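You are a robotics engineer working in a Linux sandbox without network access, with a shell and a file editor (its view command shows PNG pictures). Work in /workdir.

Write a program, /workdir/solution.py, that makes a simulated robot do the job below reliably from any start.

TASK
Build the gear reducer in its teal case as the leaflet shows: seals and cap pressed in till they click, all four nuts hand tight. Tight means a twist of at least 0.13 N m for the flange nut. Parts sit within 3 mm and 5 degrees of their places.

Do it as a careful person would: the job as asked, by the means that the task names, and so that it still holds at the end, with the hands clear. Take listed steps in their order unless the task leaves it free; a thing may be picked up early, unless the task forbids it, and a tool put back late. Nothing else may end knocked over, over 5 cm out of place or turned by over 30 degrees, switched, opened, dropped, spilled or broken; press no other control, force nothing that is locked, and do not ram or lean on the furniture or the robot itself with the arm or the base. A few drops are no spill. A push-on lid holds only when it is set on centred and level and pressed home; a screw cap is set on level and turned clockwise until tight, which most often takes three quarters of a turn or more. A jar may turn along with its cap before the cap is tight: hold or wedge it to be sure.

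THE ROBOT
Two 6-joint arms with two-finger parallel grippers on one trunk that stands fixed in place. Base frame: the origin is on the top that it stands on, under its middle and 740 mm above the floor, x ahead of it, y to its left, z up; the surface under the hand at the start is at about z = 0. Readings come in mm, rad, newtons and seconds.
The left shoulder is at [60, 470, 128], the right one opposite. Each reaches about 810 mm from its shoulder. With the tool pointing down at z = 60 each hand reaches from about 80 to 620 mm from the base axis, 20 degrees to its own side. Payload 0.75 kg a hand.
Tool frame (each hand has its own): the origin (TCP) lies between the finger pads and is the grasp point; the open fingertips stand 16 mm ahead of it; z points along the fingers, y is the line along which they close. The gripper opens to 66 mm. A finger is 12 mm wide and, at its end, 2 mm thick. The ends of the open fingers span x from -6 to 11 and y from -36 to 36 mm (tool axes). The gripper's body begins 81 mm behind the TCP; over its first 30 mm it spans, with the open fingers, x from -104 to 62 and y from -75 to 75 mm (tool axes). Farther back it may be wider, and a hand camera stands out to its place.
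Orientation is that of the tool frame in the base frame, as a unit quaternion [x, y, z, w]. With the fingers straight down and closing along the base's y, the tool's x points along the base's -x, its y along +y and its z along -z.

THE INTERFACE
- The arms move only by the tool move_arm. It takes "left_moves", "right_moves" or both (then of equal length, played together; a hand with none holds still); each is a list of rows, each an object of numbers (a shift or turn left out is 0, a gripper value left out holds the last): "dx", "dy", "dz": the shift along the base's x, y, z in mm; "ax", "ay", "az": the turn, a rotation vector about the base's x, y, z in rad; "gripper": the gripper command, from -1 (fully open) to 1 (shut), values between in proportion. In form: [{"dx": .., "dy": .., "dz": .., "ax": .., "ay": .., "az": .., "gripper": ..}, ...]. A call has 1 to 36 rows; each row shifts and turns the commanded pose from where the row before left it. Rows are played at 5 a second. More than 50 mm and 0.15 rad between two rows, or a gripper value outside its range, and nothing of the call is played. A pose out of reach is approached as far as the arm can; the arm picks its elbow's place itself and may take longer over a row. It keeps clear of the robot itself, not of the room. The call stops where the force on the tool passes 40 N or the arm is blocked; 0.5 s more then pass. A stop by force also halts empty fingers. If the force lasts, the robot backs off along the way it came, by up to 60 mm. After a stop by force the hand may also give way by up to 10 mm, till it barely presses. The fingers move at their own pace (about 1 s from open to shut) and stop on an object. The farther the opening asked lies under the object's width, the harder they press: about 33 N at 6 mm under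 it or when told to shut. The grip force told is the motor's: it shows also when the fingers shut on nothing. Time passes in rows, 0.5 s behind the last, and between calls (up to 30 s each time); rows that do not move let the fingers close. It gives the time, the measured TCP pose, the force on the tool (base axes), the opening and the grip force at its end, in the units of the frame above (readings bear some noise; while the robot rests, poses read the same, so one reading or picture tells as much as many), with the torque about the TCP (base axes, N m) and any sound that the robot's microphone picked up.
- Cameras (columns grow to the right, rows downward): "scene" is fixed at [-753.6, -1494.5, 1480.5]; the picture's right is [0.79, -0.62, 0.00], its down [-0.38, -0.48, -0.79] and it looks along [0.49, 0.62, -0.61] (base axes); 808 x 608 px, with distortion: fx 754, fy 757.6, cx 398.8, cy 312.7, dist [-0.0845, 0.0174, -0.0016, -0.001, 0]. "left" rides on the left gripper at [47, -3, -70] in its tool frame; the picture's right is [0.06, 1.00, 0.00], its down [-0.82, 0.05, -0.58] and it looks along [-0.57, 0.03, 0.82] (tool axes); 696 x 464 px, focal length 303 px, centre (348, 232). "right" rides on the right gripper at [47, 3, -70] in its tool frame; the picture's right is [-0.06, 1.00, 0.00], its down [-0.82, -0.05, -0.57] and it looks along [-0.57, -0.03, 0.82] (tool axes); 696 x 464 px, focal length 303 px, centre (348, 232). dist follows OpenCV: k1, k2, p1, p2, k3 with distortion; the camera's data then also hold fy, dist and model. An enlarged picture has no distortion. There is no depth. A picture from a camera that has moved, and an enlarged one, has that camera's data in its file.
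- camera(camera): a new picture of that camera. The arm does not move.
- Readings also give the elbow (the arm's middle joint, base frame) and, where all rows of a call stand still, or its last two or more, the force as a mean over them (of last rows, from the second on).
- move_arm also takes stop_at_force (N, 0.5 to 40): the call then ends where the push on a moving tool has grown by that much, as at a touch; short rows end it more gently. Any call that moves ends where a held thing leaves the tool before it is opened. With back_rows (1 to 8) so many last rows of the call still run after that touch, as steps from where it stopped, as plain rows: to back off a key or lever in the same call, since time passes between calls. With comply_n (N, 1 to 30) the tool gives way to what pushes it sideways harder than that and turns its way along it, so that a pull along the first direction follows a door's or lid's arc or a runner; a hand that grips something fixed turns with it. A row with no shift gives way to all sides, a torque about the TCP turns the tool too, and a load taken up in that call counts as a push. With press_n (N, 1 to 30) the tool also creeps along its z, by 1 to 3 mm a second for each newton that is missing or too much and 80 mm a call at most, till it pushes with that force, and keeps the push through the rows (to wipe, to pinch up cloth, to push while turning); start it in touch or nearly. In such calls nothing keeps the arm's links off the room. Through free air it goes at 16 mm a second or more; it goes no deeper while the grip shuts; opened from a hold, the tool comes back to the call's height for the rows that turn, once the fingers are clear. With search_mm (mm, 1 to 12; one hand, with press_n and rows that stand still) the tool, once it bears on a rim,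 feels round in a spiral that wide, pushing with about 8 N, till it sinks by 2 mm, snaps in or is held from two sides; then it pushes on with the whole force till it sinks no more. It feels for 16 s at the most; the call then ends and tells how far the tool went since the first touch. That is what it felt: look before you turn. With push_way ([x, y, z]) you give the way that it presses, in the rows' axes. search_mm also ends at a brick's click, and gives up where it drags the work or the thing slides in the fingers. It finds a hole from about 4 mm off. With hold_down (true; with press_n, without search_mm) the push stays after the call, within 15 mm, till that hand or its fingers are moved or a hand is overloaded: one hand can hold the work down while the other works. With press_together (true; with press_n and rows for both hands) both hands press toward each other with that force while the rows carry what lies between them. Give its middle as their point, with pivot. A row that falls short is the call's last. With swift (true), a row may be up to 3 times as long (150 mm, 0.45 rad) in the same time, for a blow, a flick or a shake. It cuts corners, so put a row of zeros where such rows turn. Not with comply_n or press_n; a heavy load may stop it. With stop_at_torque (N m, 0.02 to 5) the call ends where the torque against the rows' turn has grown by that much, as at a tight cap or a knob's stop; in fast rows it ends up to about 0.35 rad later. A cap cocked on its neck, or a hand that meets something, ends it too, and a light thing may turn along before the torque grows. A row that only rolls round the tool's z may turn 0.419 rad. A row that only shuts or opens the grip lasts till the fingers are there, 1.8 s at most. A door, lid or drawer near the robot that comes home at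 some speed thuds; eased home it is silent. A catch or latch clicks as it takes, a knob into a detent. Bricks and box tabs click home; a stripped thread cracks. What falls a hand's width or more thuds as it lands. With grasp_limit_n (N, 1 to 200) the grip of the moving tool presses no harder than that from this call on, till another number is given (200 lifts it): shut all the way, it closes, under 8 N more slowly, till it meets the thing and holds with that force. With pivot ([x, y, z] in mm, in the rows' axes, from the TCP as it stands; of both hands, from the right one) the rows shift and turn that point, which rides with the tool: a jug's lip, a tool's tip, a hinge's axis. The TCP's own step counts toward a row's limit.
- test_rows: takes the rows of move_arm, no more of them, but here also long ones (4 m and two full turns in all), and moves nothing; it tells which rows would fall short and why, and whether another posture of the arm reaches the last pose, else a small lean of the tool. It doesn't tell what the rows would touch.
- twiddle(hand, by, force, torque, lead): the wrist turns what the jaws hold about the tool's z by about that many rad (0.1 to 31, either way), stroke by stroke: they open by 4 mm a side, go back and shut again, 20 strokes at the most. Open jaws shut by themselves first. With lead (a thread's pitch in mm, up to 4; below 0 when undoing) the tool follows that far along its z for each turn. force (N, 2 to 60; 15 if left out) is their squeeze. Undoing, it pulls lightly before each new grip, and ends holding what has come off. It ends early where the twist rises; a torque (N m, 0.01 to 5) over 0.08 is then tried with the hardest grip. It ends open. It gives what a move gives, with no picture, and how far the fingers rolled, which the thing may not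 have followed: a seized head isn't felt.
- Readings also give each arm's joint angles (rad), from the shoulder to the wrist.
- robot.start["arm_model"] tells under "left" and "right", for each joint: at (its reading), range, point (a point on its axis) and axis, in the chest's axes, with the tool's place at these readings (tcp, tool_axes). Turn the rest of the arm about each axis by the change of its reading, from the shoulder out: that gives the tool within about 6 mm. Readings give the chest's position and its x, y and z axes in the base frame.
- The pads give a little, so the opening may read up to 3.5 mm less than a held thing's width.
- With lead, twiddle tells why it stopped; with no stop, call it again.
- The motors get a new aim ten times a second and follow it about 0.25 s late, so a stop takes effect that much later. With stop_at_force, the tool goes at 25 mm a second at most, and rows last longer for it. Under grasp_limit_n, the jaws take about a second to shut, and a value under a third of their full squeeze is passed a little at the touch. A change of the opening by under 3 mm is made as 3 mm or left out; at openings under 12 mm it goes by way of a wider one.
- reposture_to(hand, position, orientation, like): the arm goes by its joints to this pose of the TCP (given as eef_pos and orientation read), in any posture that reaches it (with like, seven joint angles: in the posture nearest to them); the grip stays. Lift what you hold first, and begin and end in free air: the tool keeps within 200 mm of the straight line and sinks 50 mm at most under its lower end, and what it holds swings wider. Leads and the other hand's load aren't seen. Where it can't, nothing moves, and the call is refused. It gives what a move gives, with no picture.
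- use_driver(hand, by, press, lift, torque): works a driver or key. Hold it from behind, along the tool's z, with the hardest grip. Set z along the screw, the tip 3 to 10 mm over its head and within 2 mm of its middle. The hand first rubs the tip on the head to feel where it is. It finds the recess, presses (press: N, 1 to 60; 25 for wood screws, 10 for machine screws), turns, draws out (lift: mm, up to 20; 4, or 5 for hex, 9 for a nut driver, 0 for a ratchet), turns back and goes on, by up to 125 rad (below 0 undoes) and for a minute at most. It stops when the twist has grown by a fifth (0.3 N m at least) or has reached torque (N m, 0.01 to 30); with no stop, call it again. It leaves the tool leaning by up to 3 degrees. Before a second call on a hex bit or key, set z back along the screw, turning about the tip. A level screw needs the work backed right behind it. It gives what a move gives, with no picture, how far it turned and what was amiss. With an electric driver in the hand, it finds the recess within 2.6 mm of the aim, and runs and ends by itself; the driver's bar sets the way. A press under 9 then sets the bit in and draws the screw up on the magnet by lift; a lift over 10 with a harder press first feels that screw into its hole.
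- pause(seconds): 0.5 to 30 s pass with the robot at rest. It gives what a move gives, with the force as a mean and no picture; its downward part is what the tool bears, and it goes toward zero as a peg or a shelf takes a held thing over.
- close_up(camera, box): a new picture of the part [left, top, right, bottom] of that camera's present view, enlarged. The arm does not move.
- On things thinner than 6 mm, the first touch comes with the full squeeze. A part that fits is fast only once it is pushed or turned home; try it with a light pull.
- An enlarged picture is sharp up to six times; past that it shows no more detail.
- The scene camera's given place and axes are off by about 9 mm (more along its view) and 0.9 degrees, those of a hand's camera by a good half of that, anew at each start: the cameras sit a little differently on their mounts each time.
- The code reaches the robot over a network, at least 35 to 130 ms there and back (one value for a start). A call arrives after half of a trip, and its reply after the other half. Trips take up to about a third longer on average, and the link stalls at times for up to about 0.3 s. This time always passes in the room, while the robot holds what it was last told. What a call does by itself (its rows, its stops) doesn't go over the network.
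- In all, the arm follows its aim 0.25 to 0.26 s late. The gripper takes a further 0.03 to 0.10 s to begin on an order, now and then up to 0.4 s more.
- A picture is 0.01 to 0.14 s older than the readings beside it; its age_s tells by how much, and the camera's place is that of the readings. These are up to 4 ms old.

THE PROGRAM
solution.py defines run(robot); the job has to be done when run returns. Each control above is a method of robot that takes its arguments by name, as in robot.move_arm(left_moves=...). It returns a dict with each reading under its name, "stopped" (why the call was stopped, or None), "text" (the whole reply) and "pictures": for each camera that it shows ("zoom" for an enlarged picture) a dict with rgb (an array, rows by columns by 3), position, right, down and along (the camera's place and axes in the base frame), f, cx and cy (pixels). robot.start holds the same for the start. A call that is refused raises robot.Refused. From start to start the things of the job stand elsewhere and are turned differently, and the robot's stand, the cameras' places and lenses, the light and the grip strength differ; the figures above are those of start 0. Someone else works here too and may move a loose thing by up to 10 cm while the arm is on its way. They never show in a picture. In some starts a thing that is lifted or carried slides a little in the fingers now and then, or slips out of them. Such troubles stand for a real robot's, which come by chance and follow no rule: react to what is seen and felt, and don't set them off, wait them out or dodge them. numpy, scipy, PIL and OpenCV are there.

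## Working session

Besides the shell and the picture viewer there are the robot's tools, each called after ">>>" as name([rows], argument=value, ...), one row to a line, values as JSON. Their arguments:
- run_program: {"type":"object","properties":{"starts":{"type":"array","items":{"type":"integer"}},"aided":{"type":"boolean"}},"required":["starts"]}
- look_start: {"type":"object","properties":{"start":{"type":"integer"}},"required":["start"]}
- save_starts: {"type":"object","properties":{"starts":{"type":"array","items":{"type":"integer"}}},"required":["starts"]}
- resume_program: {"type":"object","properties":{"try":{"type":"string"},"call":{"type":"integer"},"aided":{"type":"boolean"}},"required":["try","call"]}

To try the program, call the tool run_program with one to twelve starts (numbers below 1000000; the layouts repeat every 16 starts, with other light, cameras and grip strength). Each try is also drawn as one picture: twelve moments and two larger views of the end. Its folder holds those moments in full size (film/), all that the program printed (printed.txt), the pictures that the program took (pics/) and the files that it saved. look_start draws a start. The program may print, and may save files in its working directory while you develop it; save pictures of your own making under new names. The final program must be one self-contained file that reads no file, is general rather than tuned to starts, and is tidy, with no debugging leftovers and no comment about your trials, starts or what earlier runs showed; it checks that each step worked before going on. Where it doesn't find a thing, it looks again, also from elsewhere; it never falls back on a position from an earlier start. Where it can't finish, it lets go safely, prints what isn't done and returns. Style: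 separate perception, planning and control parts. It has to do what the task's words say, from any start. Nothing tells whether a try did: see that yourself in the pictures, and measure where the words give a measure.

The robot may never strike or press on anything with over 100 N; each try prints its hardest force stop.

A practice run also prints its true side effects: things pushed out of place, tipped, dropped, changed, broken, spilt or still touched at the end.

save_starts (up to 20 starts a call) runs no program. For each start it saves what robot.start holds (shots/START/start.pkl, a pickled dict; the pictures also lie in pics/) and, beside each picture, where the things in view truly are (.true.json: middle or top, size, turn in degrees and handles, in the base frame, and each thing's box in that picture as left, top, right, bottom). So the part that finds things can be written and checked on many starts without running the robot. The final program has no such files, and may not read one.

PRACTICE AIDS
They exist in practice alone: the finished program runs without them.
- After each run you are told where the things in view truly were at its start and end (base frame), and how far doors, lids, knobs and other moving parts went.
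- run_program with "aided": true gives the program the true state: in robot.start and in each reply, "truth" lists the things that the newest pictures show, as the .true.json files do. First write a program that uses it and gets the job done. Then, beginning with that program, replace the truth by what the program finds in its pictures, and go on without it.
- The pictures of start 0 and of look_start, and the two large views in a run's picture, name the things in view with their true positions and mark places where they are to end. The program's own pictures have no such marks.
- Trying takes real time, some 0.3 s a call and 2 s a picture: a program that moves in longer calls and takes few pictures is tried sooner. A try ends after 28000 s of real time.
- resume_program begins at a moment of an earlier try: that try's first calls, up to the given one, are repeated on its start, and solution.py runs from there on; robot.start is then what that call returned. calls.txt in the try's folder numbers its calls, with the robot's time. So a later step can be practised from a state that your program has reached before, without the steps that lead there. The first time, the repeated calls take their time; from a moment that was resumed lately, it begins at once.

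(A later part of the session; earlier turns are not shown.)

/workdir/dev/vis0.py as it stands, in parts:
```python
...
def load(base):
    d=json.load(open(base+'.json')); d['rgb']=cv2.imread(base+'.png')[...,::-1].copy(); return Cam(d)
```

View /workdir/pics/a.png

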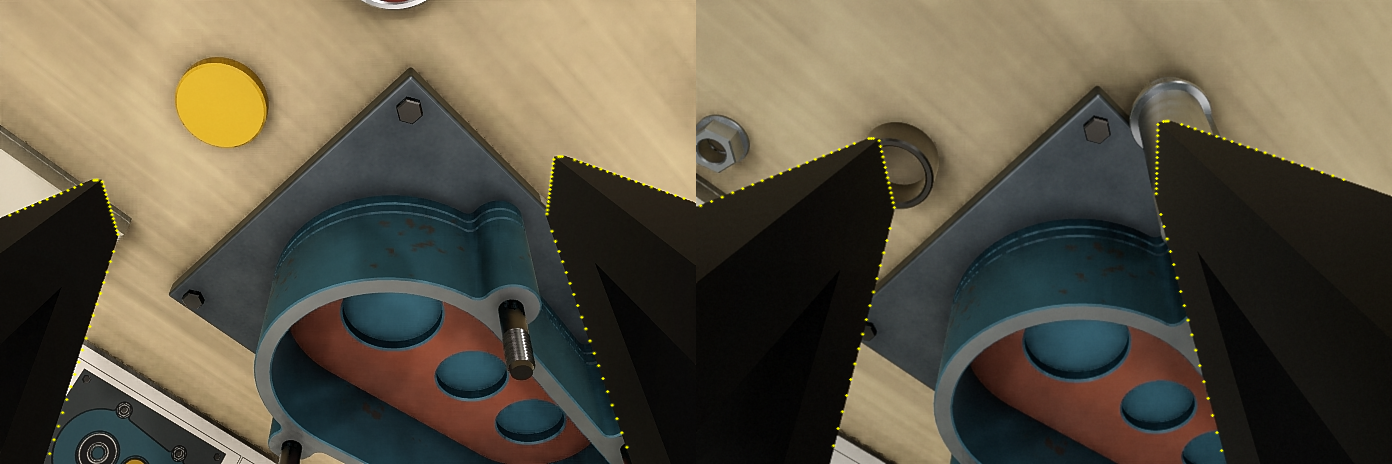

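```bash
cd /workdir; ls; ls src dev runs; cat src/a_geometry.py
```

```text
dev
lay.py
pics
runs
shots
solution.py
src
start0
dev:
__pycache__
case_g.pkl
casefit.py
err1.pkl
err1.py
err2.py
err3.pkl
err4.py
mont.py
showlog.py
t_case.py
t_finger.py
vis0.py
xlib.py

runs:
002_start1
003_start1
004_start1
004_start2
004_start5
004_start6
005_start1
006_start1
007_start1
007_start3
007_start6

src:
a_geometry.py
b_edges.py
d_vision.py
"""Builds the gear reducer with two soft arms and their hand cameras.

The file has four parts: geometry (frames and the shapes of the parts), perception (pictures to
poses), planning (grasps, reach and routes) and control (motions, skills and the leaflet's steps).
Lengths are in mm and angles in rad. Poses are 4 x 4 matrices.
"""
from dataclasses import dataclass, field

import cv2
import numpy as np
from scipy.spatial.transform import Rotation

# ======================================================================================
# GEOMETRY: frames
# ======================================================================================

X, Y, Z = np.eye(3)
TOOL_DOWN = np.diag([-1.0, 1.0, -1.0])
rad = np.radians


def pose(position=(0, 0, 0), axes=np.eye(3)):
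    matrix = np.eye(4)
    matrix[:3, :3], matrix[:3, 3] = axes, position
    return matrix


def turn(vector):
    return cv2.Rodrigues(np.asarray(vector, float))[0]


def turn_vector(axes):
    return Rotation.from_matrix(axes).as_rotvec()


def inverse(frame):
    return pose(-frame[:3, :3].T @ frame[:3, 3], frame[:3, :3].T)


def carry(frame, points):
    """Points given in a frame, expressed in its parent."""
    return np.asarray(points, float) @ frame[:3, :3].T + frame[:3, 3]


def nudged(frame, step):
    """A frame shifted by step[:3] and turned about its own origin by step[3:] (parent's axes)."""
    return pose(frame[:3, 3] + step[:3], turn(step[3:]) @ frame[:3, :3])


def difference(goal, frame):
    """The step that nudges a frame onto the goal."""
    return np.r_[goal[:3, 3] - frame[:3, 3], turn_vector(goal[:3, :3] @ frame[:3, :3].T)]


def shifted(frame, shift):
    return pose(frame[:3, 3] + shift, frame[:3, :3])


def raised(frame, height):
    return shifted(frame, height * Z)


def spun(frame, angle):
    """A frame turned about its own z."""
    return frame @ pose(axes=turn(angle * Z))


def length(vector):
    return float(np.linalg.norm(vector))


def unit(vectors):
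    vectors = np.asarray(vectors, float)
    return vectors / np.maximum(np.linalg.norm(vectors, axis=-1, keepdims=True), 1e-12)


def turn_between(a, b):
    """The shortest turn that takes direction a to direction b."""
    axis = np.cross(unit(a), unit(b))
    return turn(unit(axis) * np.arctan2(length(axis), unit(a) @ unit(b)))


def lean_of(frame):
    """The angle between a frame's z and the vertical."""
    return float(np.arccos(np.clip(frame[2, 2], -1, 1)))


def heading(vector):
    return float(np.arctan2(vector[1], vector[0]))


def radial(angle):
    angle = np.asarray(angle, float)
    return np.stack([np.cos(angle), np.sin(angle), 0 * angle], -1)


def wrap(angle, period=2 * np.pi):
    return (angle + period / 2) % period - period / 2


def cross_matrix(v):
    return np.array([[0, -v[2], v[1]], [v[2], 0, -v[0]], [-v[1], v[0], 0]])


def spread(shift, tilt, lift=None, spin=None):
    """Covariance of a pose that is known to so many mm and degrees (sideways, upward; tilt, spin)."""
    lift, spin = shift if lift is None else lift, tilt if spin is None else spin
    return np.diag(np.r_[shift, shift, lift, rad([tilt, tilt, spin])] ** 2)


def moved_origin(arm):
    """Maps a step about one point to the same motion about a point that lies 'arm' away."""
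    matrix = np.eye(6)
    matrix[:3, 3:] = -cross_matrix(arm)
    return matrix


class Trouble(Exception):
    """A step did not work as it should."""
```

```bash
cd /workdir; cat src/b_edges.py src/d_vision.py
```

```text
# ======================================================================================
# GEOMETRY: outlines
# ======================================================================================

# How the colour changes when an edge is crossed outward, as weights on log brightness,
# log red/green and log green/blue. ANY stands for a change of any kind.
BRIGHTER, DARKER = (1.0, 0, 0), (-1.0, 0, 0)
REDDER, LESS_RED = (0, 1.0, 0), (0, -1.0, 0)
WARMER, LESS_YELLOW = (0, 0.8, 1.2), (0, 0, -1.0)
LESS_GREEN = (0, 1.2, -0.7)
ANY = (0, 0, 0)


@dataclass
class Outline:
    """Edge points of a shape with the edge's direction, the way across it and the colour change."""
    points: np.ndarray
    along: np.ndarray
    across: np.ndarray
    cue: np.ndarray

    def __getitem__(self, keep):
        return Outline(self.points[keep], self.along[keep], self.across[keep], self.cue[keep])

    def __len__(self):
        return len(self.points)

    def placed(self, frame):
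        axes = frame[:3, :3].T
        return Outline(carry(frame, self.points), self.along @ axes, self.across @ axes, self.cue)

    def facing(self, eye, least=0.0):
        """The points whose outward side is turned to the eye."""
        return self[(unit(eye - self.points) * self.across).sum(1) > least]

    def averted(self, eye, least=0.0):
        return self[(unit(eye - self.points) * self.across).sum(1) < -least]

    @staticmethod
    def join(pieces):
        return Outline(*(np.vstack([getattr(piece, name) for piece in pieces])
                         for name in ("points", "along", "across", "cue")))


def arc(radius, z, cue, count=40, centre=(0, 0), span=(0, 2 * np.pi)):
    outward = radial(span[0] + (np.arange(count) + 0.5) / count * (span[1] - span[0]))
    return Outline(np.r_[centre, z] + radius * outward, np.cross(Z, outward), outward, np.tile(cue, (count, 1)))


def segment(start, end, across, cue, count):
    start, end = np.asarray(start, float), np.asarray(end, float)
    points = start + ((np.arange(count) + 0.5) / count)[:, None] * (end - start)
    return Outline(points, *(np.tile(row, (count, 1)).astype(float) for row in (unit(end - start), across, cue)))


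def flanks(radius, low, high, eye, cue, count, centre=(0, 0)):
    """The two lines that bound an upright cylinder as the eye sees it."""
    towards = eye[:2] - centre
    half = np.arccos(min(1.0, radius / length(towards)))
    lines = []
    for outward in radial(heading(towards) + np.array([half, -half])):
        foot = np.r_[centre, 0] + radius * outward
        lines.append(segment(foot + low * Z, foot + high * Z, outward, cue, count))
    return Outline.join(lines)[np.full(2 * count, half > 0.3)]


@dataclass
class Oval:
    """The hull of two circles on the y axis."""
    y_large: float
    r_large: float
    y_small: float
    r_small: float

    @property
    def taper(self):
        return np.arcsin((self.r_large - self.r_small) / (self.y_small - self.y_large))

    def grown(self, by):
        return Oval(self.y_large, self.r_large + by, self.y_small, self.r_small + by)

    def distance(self, points):
        """Signed distance from the oval, seen from above."""
        x, y = abs(points[..., 0]), points[..., 1]
        nearest = np.clip(y - x * np.tan(self.taper), self.y_large, self.y_small)
        return np.hypot(x, y - nearest) - self.r_large + (nearest - self.y_large) * np.sin(self.taper)

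    def outline(self, z, cue, count=24):
        taper = self.taper
        pieces = [arc(self.r_large, z, cue, 2 * count, (0, self.y_large), (np.pi - taper, 2 * np.pi + taper)),
                  arc(self.r_small, z, cue, 3 * count // 2, (0, self.y_small), (taper, np.pi - taper))]
        for outward in radial([taper, np.pi - taper]):
            pieces.append(segment([0, self.y_large, z] + self.r_large * outward,
                                  [0, self.y_small, z] + self.r_small * outward, outward, cue, count))
        return Outline.join(pieces)


def in_sight(points, eye, solid, top):
    """Whether the lines from points to the eye miss a solid (a test on points) that ends at 'top'."""
    ways = unit(eye - points)
    reach = np.clip((top - points[:, 2]) / np.maximum(ways[:, 2], 0.05), 2.0, 150.0)
    steps = 1.5 + np.linspace(0, 1, 28)[None] * reach[:, None]
    return ~solid(points[:, None] + steps[..., None] * ways[:, None]).any(1)


# ======================================================================================
# PERCEPTION: pictures and edge fitting
# ======================================================================================


class View:
    """A picture with its camera. 'read' is the camera's pose as read, 'pose' the best estimate."""

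    def __init__(self, picture):
        self.rgb = picture["rgb"]
        self.f, self.centre = picture["f"], np.array([picture["cx"], picture["cy"]], float)
        axes = np.array([picture["right"], picture["down"], picture["along"]], float).T
        self.read = pose(picture["position"], Rotation.from_matrix(axes).as_matrix())
        self.pose = self.read
        logs = np.log(cv2.GaussianBlur(self.rgb.astype(np.float32), (0, 0), 0.7) + 12)
        self.cues = logs @ np.float32([[1 / 3, 1, 0], [1 / 3, -1, 1], [1 / 3, 0, -1]])
        self.hidden = np.zeros(self.rgb.shape[:2], np.uint8)

    @property
    def eye(self):
        return self.pose[:3, 3]

    def depth(self, points):
        return (points - self.eye) @ self.pose[:3, 2]

    def project(self, points):
        local = (np.asarray(points, float) - self.eye) @ self.pose[:3, :3]
        return local[..., :2] / np.maximum(local[..., 2:], 1.0) * self.f + self.centre

    def ray(self, pixels):
        flat = (np.asarray(pixels, float) - self.centre) / self.f
        return np.concatenate([flat, np.ones(flat.shape[:-1] + (1,))], -1) @ self.pose[:3, :3].T

    def on_level(self, pixels, z):
        rays = self.ray(pixels)
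        return self.eye + rays * (z - self.eye[2]) / np.minimum(rays[..., 2:], -1e-3)

    def sample(self, pixels, image=None):
        pixels = np.asarray(pixels, np.float32)
        flat = pixels.reshape(-1, 2)
        padded = np.pad(flat, ((0, -len(flat) % 1024 + 1024), (0, 0))).reshape(-1, 1024, 2)
        image = self.cues if image is None else image
        values = cv2.remap(image, padded, None, cv2.INTER_LINEAR, borderMode=cv2.BORDER_REPLICATE)
        return values.reshape((-1,) + image.shape[2:])[:len(flat)].reshape(pixels.shape[:-1] + image.shape[2:])

    def shows(self, pixels, hidden=None):
        height, width = self.hidden.shape
        inside = ((pixels > 3) & (pixels < (width - 4, height - 4))).all(-1)
        return inside & (self.sample(pixels, self.hidden if hidden is None else hidden) == 0)

    def hide(self, points, margin=3):
        """Marks the hull of these points as covered by something near."""
        points = points[self.depth(points) > 5]
        if len(points) > 2:
            hull = cv2.convexHull(np.clip(self.project(points), -20000, 20000).astype(np.int32))
            cv2.fillPoly(self.hidden, [hull], 255)
            cv2.polylines(self.hidden, [hull], True, 255, 2 * margin + 1)

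    def normals(self, outline):
        """Pixels of an outline's points and the outward directions across it in the picture."""
        pixels = self.project(outline.points)
        along = unit(self.project(outline.points + 0.1 * outline.along) - pixels)
        normals = along[:, ::-1] * (1, -1)
        outward = self.project(outline.points + 0.1 * outline.across) - pixels
        return pixels, normals * np.where((outward * normals).sum(1) < 0, -1, 1)[:, None]


def edge_strength(change, cue):
    """How strongly colour changes look like the edges that their cues describe."""
    vague = ~cue.any(-1)
    size = np.sqrt(((change * np.float32([0.7, 1.5, 1.5])) ** 2).sum(-1))
    return np.where(vague, size, (change * cue).sum(-1))


def find_edges(view, outline, reach, faint):
    """Looks across an outline for its edges. Gives pixels, normals, offsets and which were found."""
    pixels, normals = view.normals(outline)
    pitch = max(0.5, reach / 14)
    gap = max(1, int(round(1.0 / pitch)))
    offsets = np.arange(-np.ceil(reach / pitch) - gap, np.ceil(reach / pitch) + gap + 1) * pitch
    across = pixels[:, None] + offsets[None, :, None] * normals[:, None]
    sideways = normals[:, None, ::-1] * (1.2, -1.2)
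    strips = sum(view.sample(across + k * sideways) for k in (-1, 0, 1)) / 3
    strength = edge_strength(strips[:, 2 * gap:] - strips[:, :-2 * gap], outline.cue[:, None])
    offsets = offsets[gap:-gap]
    peak = np.zeros(strength.shape, bool)
    peak[:, 1:-1] = (strength[:, 1:-1] >= strength[:, 2:]) & (strength[:, 1:-1] > strength[:, :-2])
    merit = np.sqrt(np.maximum(strength, 0)) * peak * (1 - 0.4 * (offsets / reach) ** 2)
    rows, best = np.arange(len(outline)), np.clip(merit.argmax(1), 1, len(offsets) - 2)
    before, at, after = (strength[rows, best + k] for k in (-1, 0, 1))
    fine = np.clip(0.5 * (before - after) / np.minimum(before - 2 * at + after, -1e-6), -1, 1)
    found = peak[rows, best] & (at > faint)
    return pixels, normals, offsets[best] + fine * pitch, found


@dataclass
class Fit:
    """A shape's pose in a picture, what the picture tells of it and how well the edges agree."""
    pose: np.ndarray
    information: np.ndarray
    matched: int
    share: float

    def spread(self, prior):
        return np.linalg.inv(self.information + np.linalg.inv(prior))


def seen_outline(view, shape, frame):
    outline = shape(carry(inverse(frame), view.eye)).placed(frame)
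    return outline[view.shows(view.project(outline.points)) & (view.depth(outline.points) > 10)]


def fit_shape(views, shape, guess, prior, reaches, start=None, faint=0.06):
    """Fits a shape (its outline as a function of the eye) to pictures. Reaches are in mm."""
    views = views if isinstance(views, list) else [views]
    frame, stiffness = guess if start is None else start, np.linalg.inv(prior)
    information, matched, total = np.zeros((6, 6)), 0, 0
    for reach in reaches:
        slopes, misses, grains, total = [], [], [], 0
        for view in views:
            outline = seen_outline(view, shape, frame)
            if len(outline) < 4:
                continue
            scale = view.f / np.median(view.depth(outline.points))
            window = max(2.0, reach * scale)
            pixels, normals, offsets, found = find_edges(view, outline, window, faint)
            points, flat = outline.points[found], (pixels[found] - view.centre) / view.f
            gradient = np.c_[normals[found], -(normals[found] * flat).sum(1)] @ view.pose[:3, :3].T
            gradient *= view.f / view.depth(points)[:, None]
            slopes.append(np.c_[gradient, np.cross(points - frame[:3, 3], gradient)])
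            misses.append(offsets[found])
            grains.append(np.tile([max(0.6, 0.12 * scale), window], (found.sum(), 1)))
            total += len(outline)
        if not total:
            return Fit(frame, np.zeros((6, 6)), 0, 0.0)
        slopes, misses, (grain, window) = np.vstack(slopes), np.concatenate(misses), np.vstack(grains).T
        pull, step = difference(guess, frame), np.zeros(6)
        for shrink in (0.7, 0.5, 0.35, 0.25, 0.2, 0.2):
            width = np.maximum(grain, window * shrink)
            weights = 1 / (1 + ((misses - slopes @ step) / width) ** 2) ** 2 / (2.5 * width) ** 2
            information = slopes.T @ (slopes * weights[:, None])
            step = np.linalg.solve(information + stiffness, slopes.T @ (weights * misses) + stiffness @ pull)
        matched = int((abs(misses - slopes @ step) < 1.6 * grain).sum())
        frame = nudged(frame, step)
    return Fit(frame, information, matched, matched / total)


def edge_score(view, outline, pixels, normals, gap):
    """The mean edge strength along outlines drawn at these pixels (any leading axes)."""
    smooth = cv2.GaussianBlur(view.cues, (0, 0), 0.6 * gap)
    change = view.sample(pixels + gap * normals, smooth) - view.sample(pixels - gap * normals, smooth)
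    return (np.clip(edge_strength(change, outline.cue), -0.3, 0.3) * view.shows(pixels)).mean(-1)


def best_shifts(view, shape, frame, reach, pitch, count=1):
    """Slides a shape sideways to the line of sight, and gives the poses at which its edges match best."""
    outline = seen_outline(view, shape, frame)
    if len(outline) < 8:
        return [frame]
    outline = outline[::max(1, len(outline) // 150)]
    depth = np.median(view.depth(outline.points))
    scale = view.f / depth
    pixels, normals = view.normals(outline)
    steps = np.arange(-reach, reach + 0.1, pitch) * scale
    grid = np.stack(np.meshgrid(steps, steps), -1)
    score = edge_score(view, outline, pixels + grid[:, :, None], normals, max(1.0, 0.8 * pitch * scale))
    score = np.where(score >= cv2.dilate(score.astype(np.float32), np.ones((5, 5))) - 1e-6, score, -1)
    order = np.argsort(-score.ravel())[:count]
    return [shifted(frame, view.pose[:3, :2] @ shift / scale) for shift in grid.reshape(-1, 2)[order]]
```

```bash
cd /workdir; cat dev/xlib.py dev/t_case.py dev/t_finger.py dev/showlog.py dev/mont.py; cat solution.py
```

```text
import numpy as np, cv2, time, pickle, json
from scipy.spatial.transform import Rotation as Rot
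DOWN=np.array([[-1.,0,0],[0,1,0],[0,0,-1]])
def Rz(a): return Rot.from_rotvec([0,0,a]).as_matrix()
def Rv(v): return Rot.from_rotvec(v).as_matrix()
def rv(R): return Rot.from_matrix(R).as_rotvec()
class X:
    def __init__(s,robot):
        s.robot=robot; s.r=robot.start; s.cmd={h:s.pose(h) for h in('left','right')}; s.log=[]; s.n=0
    def pose(s,h): return np.array(s.r[h+'_eef_pos']),Rot.from_quat(s.r[h+'_orientation']).as_matrix()
    def rows(s,h,p,R,grip=None,step=50,n=None):
        p0,R0=s.cmd[h]; d=np.array(p)-p0; w=rv(R@R0.T)
        n=n or int(max(1,np.ceil(np.linalg.norm(d)/(step*.99)),np.ceil(np.linalg.norm(w)/.148)))
        row=dict(zip(('dx','dy','dz','ax','ay','az'),map(float,np.r_[d,w]/n)))
        if grip is not None: row['gripper']=grip
        s.cmd[h]=(np.array(p,float),R)
        return [dict(row) for _ in range(n)]
    def go(s,h,p,R,grip=None,step=50,hold=1,**kw):
        rows=s.rows(h,p,R,grip,step)+[{'dz':0}]*hold
        for i in range(0,len(rows),36):
            s.r=s.robot.move_arm(**{h+'_moves':rows[i:i+36]},**kw)
            if s.r['stopped']:
                print('STOP',s.r['stopped']); s.cmd[h]=s.pose(h); break
        return s.r
    def pic(s,h,box=None,tag=''):
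        r=s.robot.camera(camera=h) if box is None else s.robot.close_up(camera=h,box=box)
        p=list(r['pictures'].values())[0]
        s.log.append(dict(tag=tag,hand=h,pic=p,r={k:v for k,v in s.r.items() if k not in('pictures',)},cmd=dict(s.cmd),truth=r.get('truth')))
        return p
    def save(s):
        pickle.dump(dict(log=s.log,model=s.robot.start.get('arm_model')),open('log.pkl','wb'))
    def show(s,h,t=''):
        r=s.r; print(t,r['clock'],r[h+'_eef_pos'],np.round(s.cmd[h][0],1),r[h+'_orientation'],r[h+'_wrist_force'],r[h+'_gripper_width'],r[h+'_joint angles'],r['stopped'],round(time.time()%10000,1))
import sys,pickle,time; sys.path.insert(0,'/workdir/dev')
for f in('a_geometry','b_edges','d_vision'): exec(open(f'/workdir/src/{f}.py').read())
from mont import mont
np.set_printoptions(precision=2,suppress=True,linewidth=200)
INNER,OUTER=Oval(-57.73,51.36,47.77,37.08),Oval(-57.73,57.72,47.77,44.4)
STUDS=np.array([[-63.65,-57.57],[63.65,-57.57],[-51,44.06],[51,44.06]])
def near_stud(p): return np.linalg.norm(p[...,None,:2]-STUDS,axis=-1).min(-1)
def solid(p):
    s=near_stud(p); return (p[...,2]<66.7)&(((INNER.distance(p)>0)&(OUTER.distance(p)<0))|(s<11))|((s<5)&(p[...,2]<100))
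def case(eye):
    L=[arc(r,23.87,REDDER,36,(0,y)) for y,r in((-58,24.37),(0,18.12),(48,18.12))]+[INNER.outline(67.2,REDDER)]
    o=OUTER.outline(67.2,LESS_RED); L.append(o[near_stud(o.points)>18])
    for s in STUDS:
        a=0 if s[0]>0 else np.pi; L.append(arc(11.12,67.2,LESS_RED,8,s,(a-1.4,a+1.4)))
    C=np.array([[-83.4,-134.3,0],[83.4,-134.3,0],[83.4,108,0],[-83.4,108,0]])
    for a,b in zip(C,np.roll(C,-1,0)):
        n=np.cross(unit(b-a),Z); k=int(length(b-a)/6)
        L+=[segment(a+8.07*Z,b+8.07*Z,n,WARMER,k),segment(a,b,n,BRIGHTER,k//2).facing(eye,.25)]
    o=Outline.join(L); return o[in_sight(o.points,eye,solid,100)]
def draw(v,shape,F,col=(0,255,255)):
    im=v.rgb[...,::-1].copy()
    for u in v.project(seen_outline(v,shape,F).points): cv2.circle(im,tuple((u*16).astype(int)),14,col,-1,cv2.LINE_AA,4)
    return im
if __name__=='__main__':
  out={}
  for st,O in((1,[415,-12,0]),(3,[415,-12,0]),(6,[365,-12,0])):
    D=pickle.load(open(f'runs/007_start{st}/log.pkl','rb')); out[st]=[]; corr={}
    for e in D['log']:
        if e['tag']!='case': continue
        h=e['hand']; v=View(e['pic']); v.hidden[cv2.dilate((v.cues[...,0]<3.4).astype(np.uint8),np.ones((3,3)))>0]=255; F=pose(O); t0=time.time(); tcp=np.array(e['r'][h+'_eef_pos'])
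        fits=[]
        for w in ([corr[h]] if h in corr else [np.zeros(3),[.06,0,0],[-.06,0,0],[0,.06,0],[0,-.06,0]]):
            G=pose(tcp)@pose(axes=turn(w))@pose(-tcp)@F
            for S in best_shifts(v,case,G,20,2,2): fits.append(fit_shape(v,case,S,spread(10,3),[5,4,3,2,1.5,1,1]))
        f=max(fits,key=lambda f:f.matched); corr[h]=turn_vector(f.pose[:3,:3]); cam=F@inverse(f.pose)@v.read
        print(st,h[0],f.matched,round(f.share,2),[x.matched for x in fits],np.degrees(turn_vector(cam[:3,:3]@v.read[:3,:3].T)),round(time.time()-t0,2)) if f.share<.6 or len(fits)>2 else 0
        out[st].append(dict(h=h,r=e['r'],read=v.read,cam=cam,info=f.information,m=f.matched,share=f.share,O=O,model=D['model']))
  pickle.dump(out,open('dev/err3.pkl','wb'))
import sys; sys.path.insert(0,'/workdir/dev')
from t_case import *
from scipy.optimize import least_squares
g=dict(xa=7.,xb=-5.,xc=-15.,t=2.,xd=18.,td=18.,dy=0.,dyc=0.)
def fingers(g,w):
    L=[]
    for s in(1,-1):
        y=s*(w/2+g['dy']); A=np.array([g['xa'],y,16]);B=np.array([g['xb'],y,16]);C=np.array([g['xc'],y+s*g['dyc'],-20]);A2=A+s*g['t']*Y;D=np.array([g['xd'],y+s*g['td'],-20])
        L+=[segment(A,B,-s*Y,BRIGHTER,14),segment(B+(C-B)*.05,C,-s*Y,BRIGHTER,20),segment(A2+(D-A2)*.03,A2+(D-A2)*.6,X+Z,BRIGHTER,20),segment(A+s*.5*Y,A+s*1.3*Y,X+Z,BRIGHTER,3)]
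    return Outline.join(L)
data=[]
for st in(1,3,6):
    D=pickle.load(open(f'runs/007_start{st}/log.pkl','rb'))
    for h in('right','left'):
        vs=[]
        for e in D['log']:
            if e['tag']=='finger' and e['hand']==h and e['r'][h+'_gripper_width']>30:
                v=View(e['pic']); T=pose(e['r'][h+'_eef_pos'],Rotation.from_quat(e['r'][h+'_orientation']).as_matrix()); v.pose=inverse(T)@v.read; vs.append((v,e['r'][h+'_gripper_width']))
        data.append(vs)
print([w for v,w in data[0]],data[0][0][0].pose,data[1][0][0].pose)
Fs=[]
for vs in data:
    v,w=vs[0]; sh=lambda eye:fingers(g,w)
    fits=[fit_shape(v,sh,S,spread(6,.3),[5,4,3,2,1]) for dz in(-8,0,8) for S in best_shifts(v,sh,pose(v.pose[:3,2]*dz),14,1,1)]
    f=max(fits,key=lambda f:f.matched); Fs.append(f.pose); print(f.matched,f.pose[:3,3])
keys=[k for k in g if k!='xa']
for reach in(10,8,6,4,3,2,2):
    M=[]
    for i,vs in enumerate(data):
        for v,w in vs:
            o=fingers(g,w).placed(Fs[i]); px,n,off,ok=find_edges(v,o,reach,.15); ok&=v.shows(px); M.append((i,v,w,px+off[:,None]*n,n,ok))
    def fun(x):
        gg=dict(g); gg.update({k:g[k]+x[j] for j,k in enumerate(keys)}); o=len(keys)
        return np.concatenate([((v.project(carry(nudged(Fs[i],x[o+6*i:][:6]),fingers(gg,w).points))-m)*n).sum(1)[ok] for i,v,w,m,n,ok in M]+[x[:o]*.05]+[difference(nudged(Fs[i],x[o+6*i:][:6]),np.eye(4))[3:]/rad(.3) for i in range(6)])
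    r=least_squares(fun,np.zeros(len(keys)+36),loss='soft_l1',f_scale=.5,x_scale='jac',max_nfev=10)
    g.update({k:g[k]+r.x[j] for j,k in enumerate(keys)}); Fs=[nudged(F,r.x[len(keys)+6*i:][:6]) for i,F in enumerate(Fs)]
print(np.median(abs(r.fun)),{k:round(float(v),2) for k,v in g.items()})
for F,c in zip(Fs,[[8.2,3.9,-6.2],[.5,-1.6,-3.5],[-4.2,2.1,9.9],[2.9,-1.2,-9.4],[-2.2,1.1,-4.8],[3.2,.8,-.6]]): print(inverse(F)[:3,3],c,np.degrees(turn_vector(F[:3,:3])))
mont([draw(data[i][k][0],lambda e:fingers(g,data[i][k][1]),Fs[i]) for i,k in((0,0),(2,2))],2,'pics/a.png')
import sys,pickle,cv2,re
sys.path.insert(0,'/workdir/dev')
from mont import mont
L=pickle.load(open(sys.argv[1]+'/log.pkl','rb'))['log']
ims=[]
for e in L:
    if re.fullmatch(sys.argv[2],e['tag']):
        im=e['pic']['rgb'][...,::-1].copy(); cv2.putText(im,e['tag'],(5,20),0,.7,(255,0,255),2); ims.append(im)
mont(ims,int(sys.argv[3]),'/workdir/pics/a.png',float(sys.argv[4]) if len(sys.argv)>4 else 1)
print(len(ims))
import sys,cv2,numpy as np
def mont(ims,cols,out,scale=1.0):
    h=max(i.shape[0] for i in ims); w=max(i.shape[1] for i in ims)
    ims=[cv2.copyMakeBorder(i if i.ndim==3 else cv2.cvtColor(i,cv2.COLOR_GRAY2BGR),0,h-i.shape[0],0,w-i.shape[1],cv2.BORDER_CONSTANT) for i in ims]
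    while len(ims)%cols: ims.append(np.zeros_like(ims[0]))
    g=np.vstack([np.hstack(ims[i:i+cols]) for i in range(0,len(ims),cols)])
    if scale!=1: g=cv2.resize(g,None,fx=scale,fy=scale,interpolation=cv2.INTER_AREA)
    cv2.imwrite(out,g)
if __name__=='__main__':
    mont([cv2.imread(f) for f in sys.argv[4:]],int(sys.argv[2]),sys.argv[1],float(sys.argv[3]))
import sys; sys.path.insert(0,'/workdir/dev')
from xlib import *
from vis0 import Cam
def zoom_at(x,h,P,size,tag):
    p=x.pic(h,tag=tag+'_full'); c=Cam(p); uv=c.proj(P); s=size*c.f/((P-c.p)@c.R[:,2]); H,W=p['rgb'].shape[:2]
    s=min(s,460); uv=np.clip(uv,[s*.75,s*.5],[W-s*.75,H-s*.5]); x.pic(h,[int(uv[0]-s*.75),int(uv[1]-s*.5),int(uv[0]+s*.75),int(uv[1]+s*.5)],tag=tag)
def run(robot):
    x=X(robot)
    T={t['name']:np.array(t['centre']) for t in robot.start['truth']}
    x.go('left',[380,430,300],DOWN)
    x.go('right',[380,-430,300],DOWN)
    O=np.array([T['green gasket'][0]+110,T['green gasket'][1]-356,40])
    rng=np.random.default_rng(0)
    for h,sg in(('right',-1),('left',1)):
        sh=np.array([60,470*sg,0])
        x.go(h,[300,200*sg,200],Rz(-sg*.8)@DOWN)
        for g in(-1,-.5,0,.5,1):
            x.r=robot.move_arm(**{h+'_moves':[{'gripper':g},{'dz':0},{'dz':0},{'dz':0}]}); x.pic(h,[198,120,498,320],tag='finger')
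        zoom_at(x,'scene',x.pose(h)[0]+[0,0,40],200,'gripper')
        x.r=robot.move_arm(**{h+'_moves':[{'gripper':.3}]})
        for p,yaw,tilt,roll in[((-60,60,170),0,0,0),((-60,60,170),.8,0,0),((-60,100,170),1.5,0,0),((-20,60,170),.8,.3,0),((0,20,160),.8,.5,0),((-20,60,170),.8,0,.3),((-20,60,170),.8,0,-.3),((20,150,200),2.2,0,0),
                      ((-200,0,150),0,0,0),((-230,150,150),.6,0,0),((-100,300,200),1.2,.1,0),((50,300,200),1.8,.1,0),((100,250,200),2.,.1,0),((-100,100,300),.8,-.2,0),((-160,120,130),.8,.2,0),((-60,60,170),.8,0,0)]:
            R=Rz(-sg*yaw)@Rv([0,-tilt,0])@Rv([roll,0,0])@DOWN
            x.go(h,[O[0]+p[0],O[1]+sg*p[1],p[2]],R); x.pic(h,tag='case')
        if h=='left':
            x.r=robot.move_arm(**{h+'_moves':[{'gripper':-1}]})
            for k,S in(('green gasket',240),('gear case cover',240),('bronze output wheel',130)):
                P=T[k]; d=P-sh; yaw=np.arctan2(d[1],d[0]); u=np.array([np.cos(yaw),np.sin(yaw),0])
                R=Rz(yaw)@Rv([0,0.35,0])@DOWN
                p=P+u*0; p[2]=170 if S>200 else 90
                x.go(h,np.r_[p[:2],200],R,hold=0); x.go(h,p,R); zoom_at(x,h,P,S,k+'_top')
        x.go(h,[380,430*sg,300],DOWN)
    for k,S in(('green gasket',200),('gear case cover',200),('bronze output wheel',130),('hollow output shaft',130),('layshaft gear',130),('input pinion shaft',130)):
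        if k in T: zoom_at(x,'scene',T[k],S,k+'_scene')
    x.save()
```

```bash
cd /workdir; ls runs/002_start1/pics; ls shots/0 shots/0/pics; python3 -c "
import json
t=json.load(open('shots/0/pics/000_scene.true.json'))
for x in (t if isinstance(t,list) else t.get('things',t)): print(x)
"; python3 dev/showlog.py runs/006_start1 '.*_side' 4 0.7
```

```text
000_left.json
000_left.png
000_right.json
000_right.png
000_scene.json
000_scene.png
001_zoom.json
001_zoom.png
002_zoom.json
002_zoom.png
003_zoom.json
003_zoom.png
004_zoom.json
004_zoom.png
005_zoom.json
005_zoom.png
006_zoom.json
006_zoom.png
007_zoom.json
007_zoom.png
008_zoom.json
008_zoom.png
009_zoom.json
009_zoom.png
010_zoom.json
010_zoom.png
shots/0:
pics
start.pkl

shots/0/pics:
000_left.json
000_left.png
000_left.true.json
000_right.json
000_right.png
000_right.true.json
000_scene.json
000_scene.png
000_scene.true.json
{'name': 'small ball bearing', 'centre': [320.0, -500.0, 6.0], 'size': [35.0, 35.0, 11.0], 'yaw': 29.0, 'tilt': 0, 'foot_top_z': [0.0, 11.0], 'box': [486, 416, 500, 428]}
{'name': 'small ball bearing', 'centre': [129.0, -61.0, 6.0], 'size': [35.0, 35.0, 11.0], 'yaw': 150.0, 'tilt': 0, 'foot_top_z': [0.0, 11.0], 'box': [338, 358, 350, 369]}
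{'name': 'large ball bearing', 'centre': [55.0, -235.0, 6.0], 'size': [47.0, 47.0, 12.0], 'yaw': 141.0, 'tilt': 0, 'foot_top_z': [0.0, 12.0], 'box': [348, 401, 366, 415]}
{'name': 'small ball bearing', 'centre': [335.0, -432.0, 6.0], 'size': [35.0, 35.0, 11.0], 'yaw': 107.0, 'tilt': 0, 'foot_top_z': [0.0, 11.0], 'box': [474, 400, 487, 411]}
{'name': 'small ball bearing', 'centre': [477.0, -429.0, 6.0], 'size': [35.0, 35.0, 11.0], 'yaw': -178.0, 'tilt': 0, 'foot_top_z': [0.0, 11.0], 'box': [510, 378, 523, 389]}
{'name': 'large ball bearing', 'centre': [297.0, -250.0, 6.0], 'size': [47.0, 47.0, 12.0], 'yaw': 170.0, 'tilt': 0, 'foot_top_z': [0.0, 12.0], 'box': [425, 368, 437, 382]}
{'name': 'hollow output shaft', 'centre': [386.0, -248.0, 44.0], 'size': [31.0, 31.0, 88.0], 'yaw': -135.0, 'tilt': 0, 'foot_top_z': [0.0, 88.0], 'box': [446, 339, 458, 367]}
{'name': 'input pinion shaft', 'centre': [422.0, -361.0, 52.0], 'size': [32.0, 31.0, 104.0], 'yaw': 72.0, 'tilt': 0, 'foot_top_z': [0.0, 104.0], 'box': [482, 351, 493, 382]}
{'name': 'layshaft gear', 'centre': [606.0, -290.0, 34.0], 'size': [72.0, 72.0, 68.0], 'yaw': -9.0, 'tilt': 0, 'foot_top_z': [0.0, 69.0], 'box': [505, 325, 529, 344]}
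{'name': 'bronze output wheel', 'centre': [259.0, 91.0, 13.0], 'size': [92.0, 92.0, 26.0], 'yaw': 167.0, 'tilt': 0, 'foot_top_z': [0.0, 26.0], 'box': [337, 311, 366, 332]}
{'name': 'spacer sleeve', 'centre': [314.0, 197.0, 8.0], 'size': [32.0, 32.0, 16.0], 'yaw': -45.0, 'tilt': 0, 'foot_top_z': [0.0, 17.0], 'box': [343, 294, 352, 303]}
{'name': 'green gasket', 'centre': [305.0, 344.0, 11.0], 'size': [209.0, 151.0, 2.0], 'yaw': -90.0, 'tilt': 0, 'foot_top_z': [10.0, 12.0], 'box': [297, 263, 348, 295]}
{'name': 'gear case cover', 'centre': [475.0, 251.0, 12.0], 'size': [209.0, 151.0, 23.0], 'yaw': -90.0, 'tilt': 0, 'foot_top_z': [0.0, 23.0], 'box': [353, 259, 404, 293]}
{'name': 'small oil seal', 'centre': [233.0, -8.0, 4.0], 'size': [38.0, 38.0, 8.0], 'yaw': 39.0, 'tilt': 0, 'foot_top_z': [0.0, 8.0], 'box': [357, 337, 369, 346]}
{'name': 'blind cap', 'centre': [387.0, -166.0, 4.0], 'size': [38.0, 38.0, 8.0], 'yaw': -168.0, 'tilt': 0, 'foot_top_z': [0.0, 8.0], 'box': [429, 343, 441, 354]}
{'name': 'large oil seal', 'centre': [331.0, -339.0, 4.0], 'size': [50.0, 50.0, 8.0], 'yaw': -169.0, 'tilt': 0, 'foot_top_z': [0.0, 8.0], 'box': [449, 381, 466, 395]}
10
```

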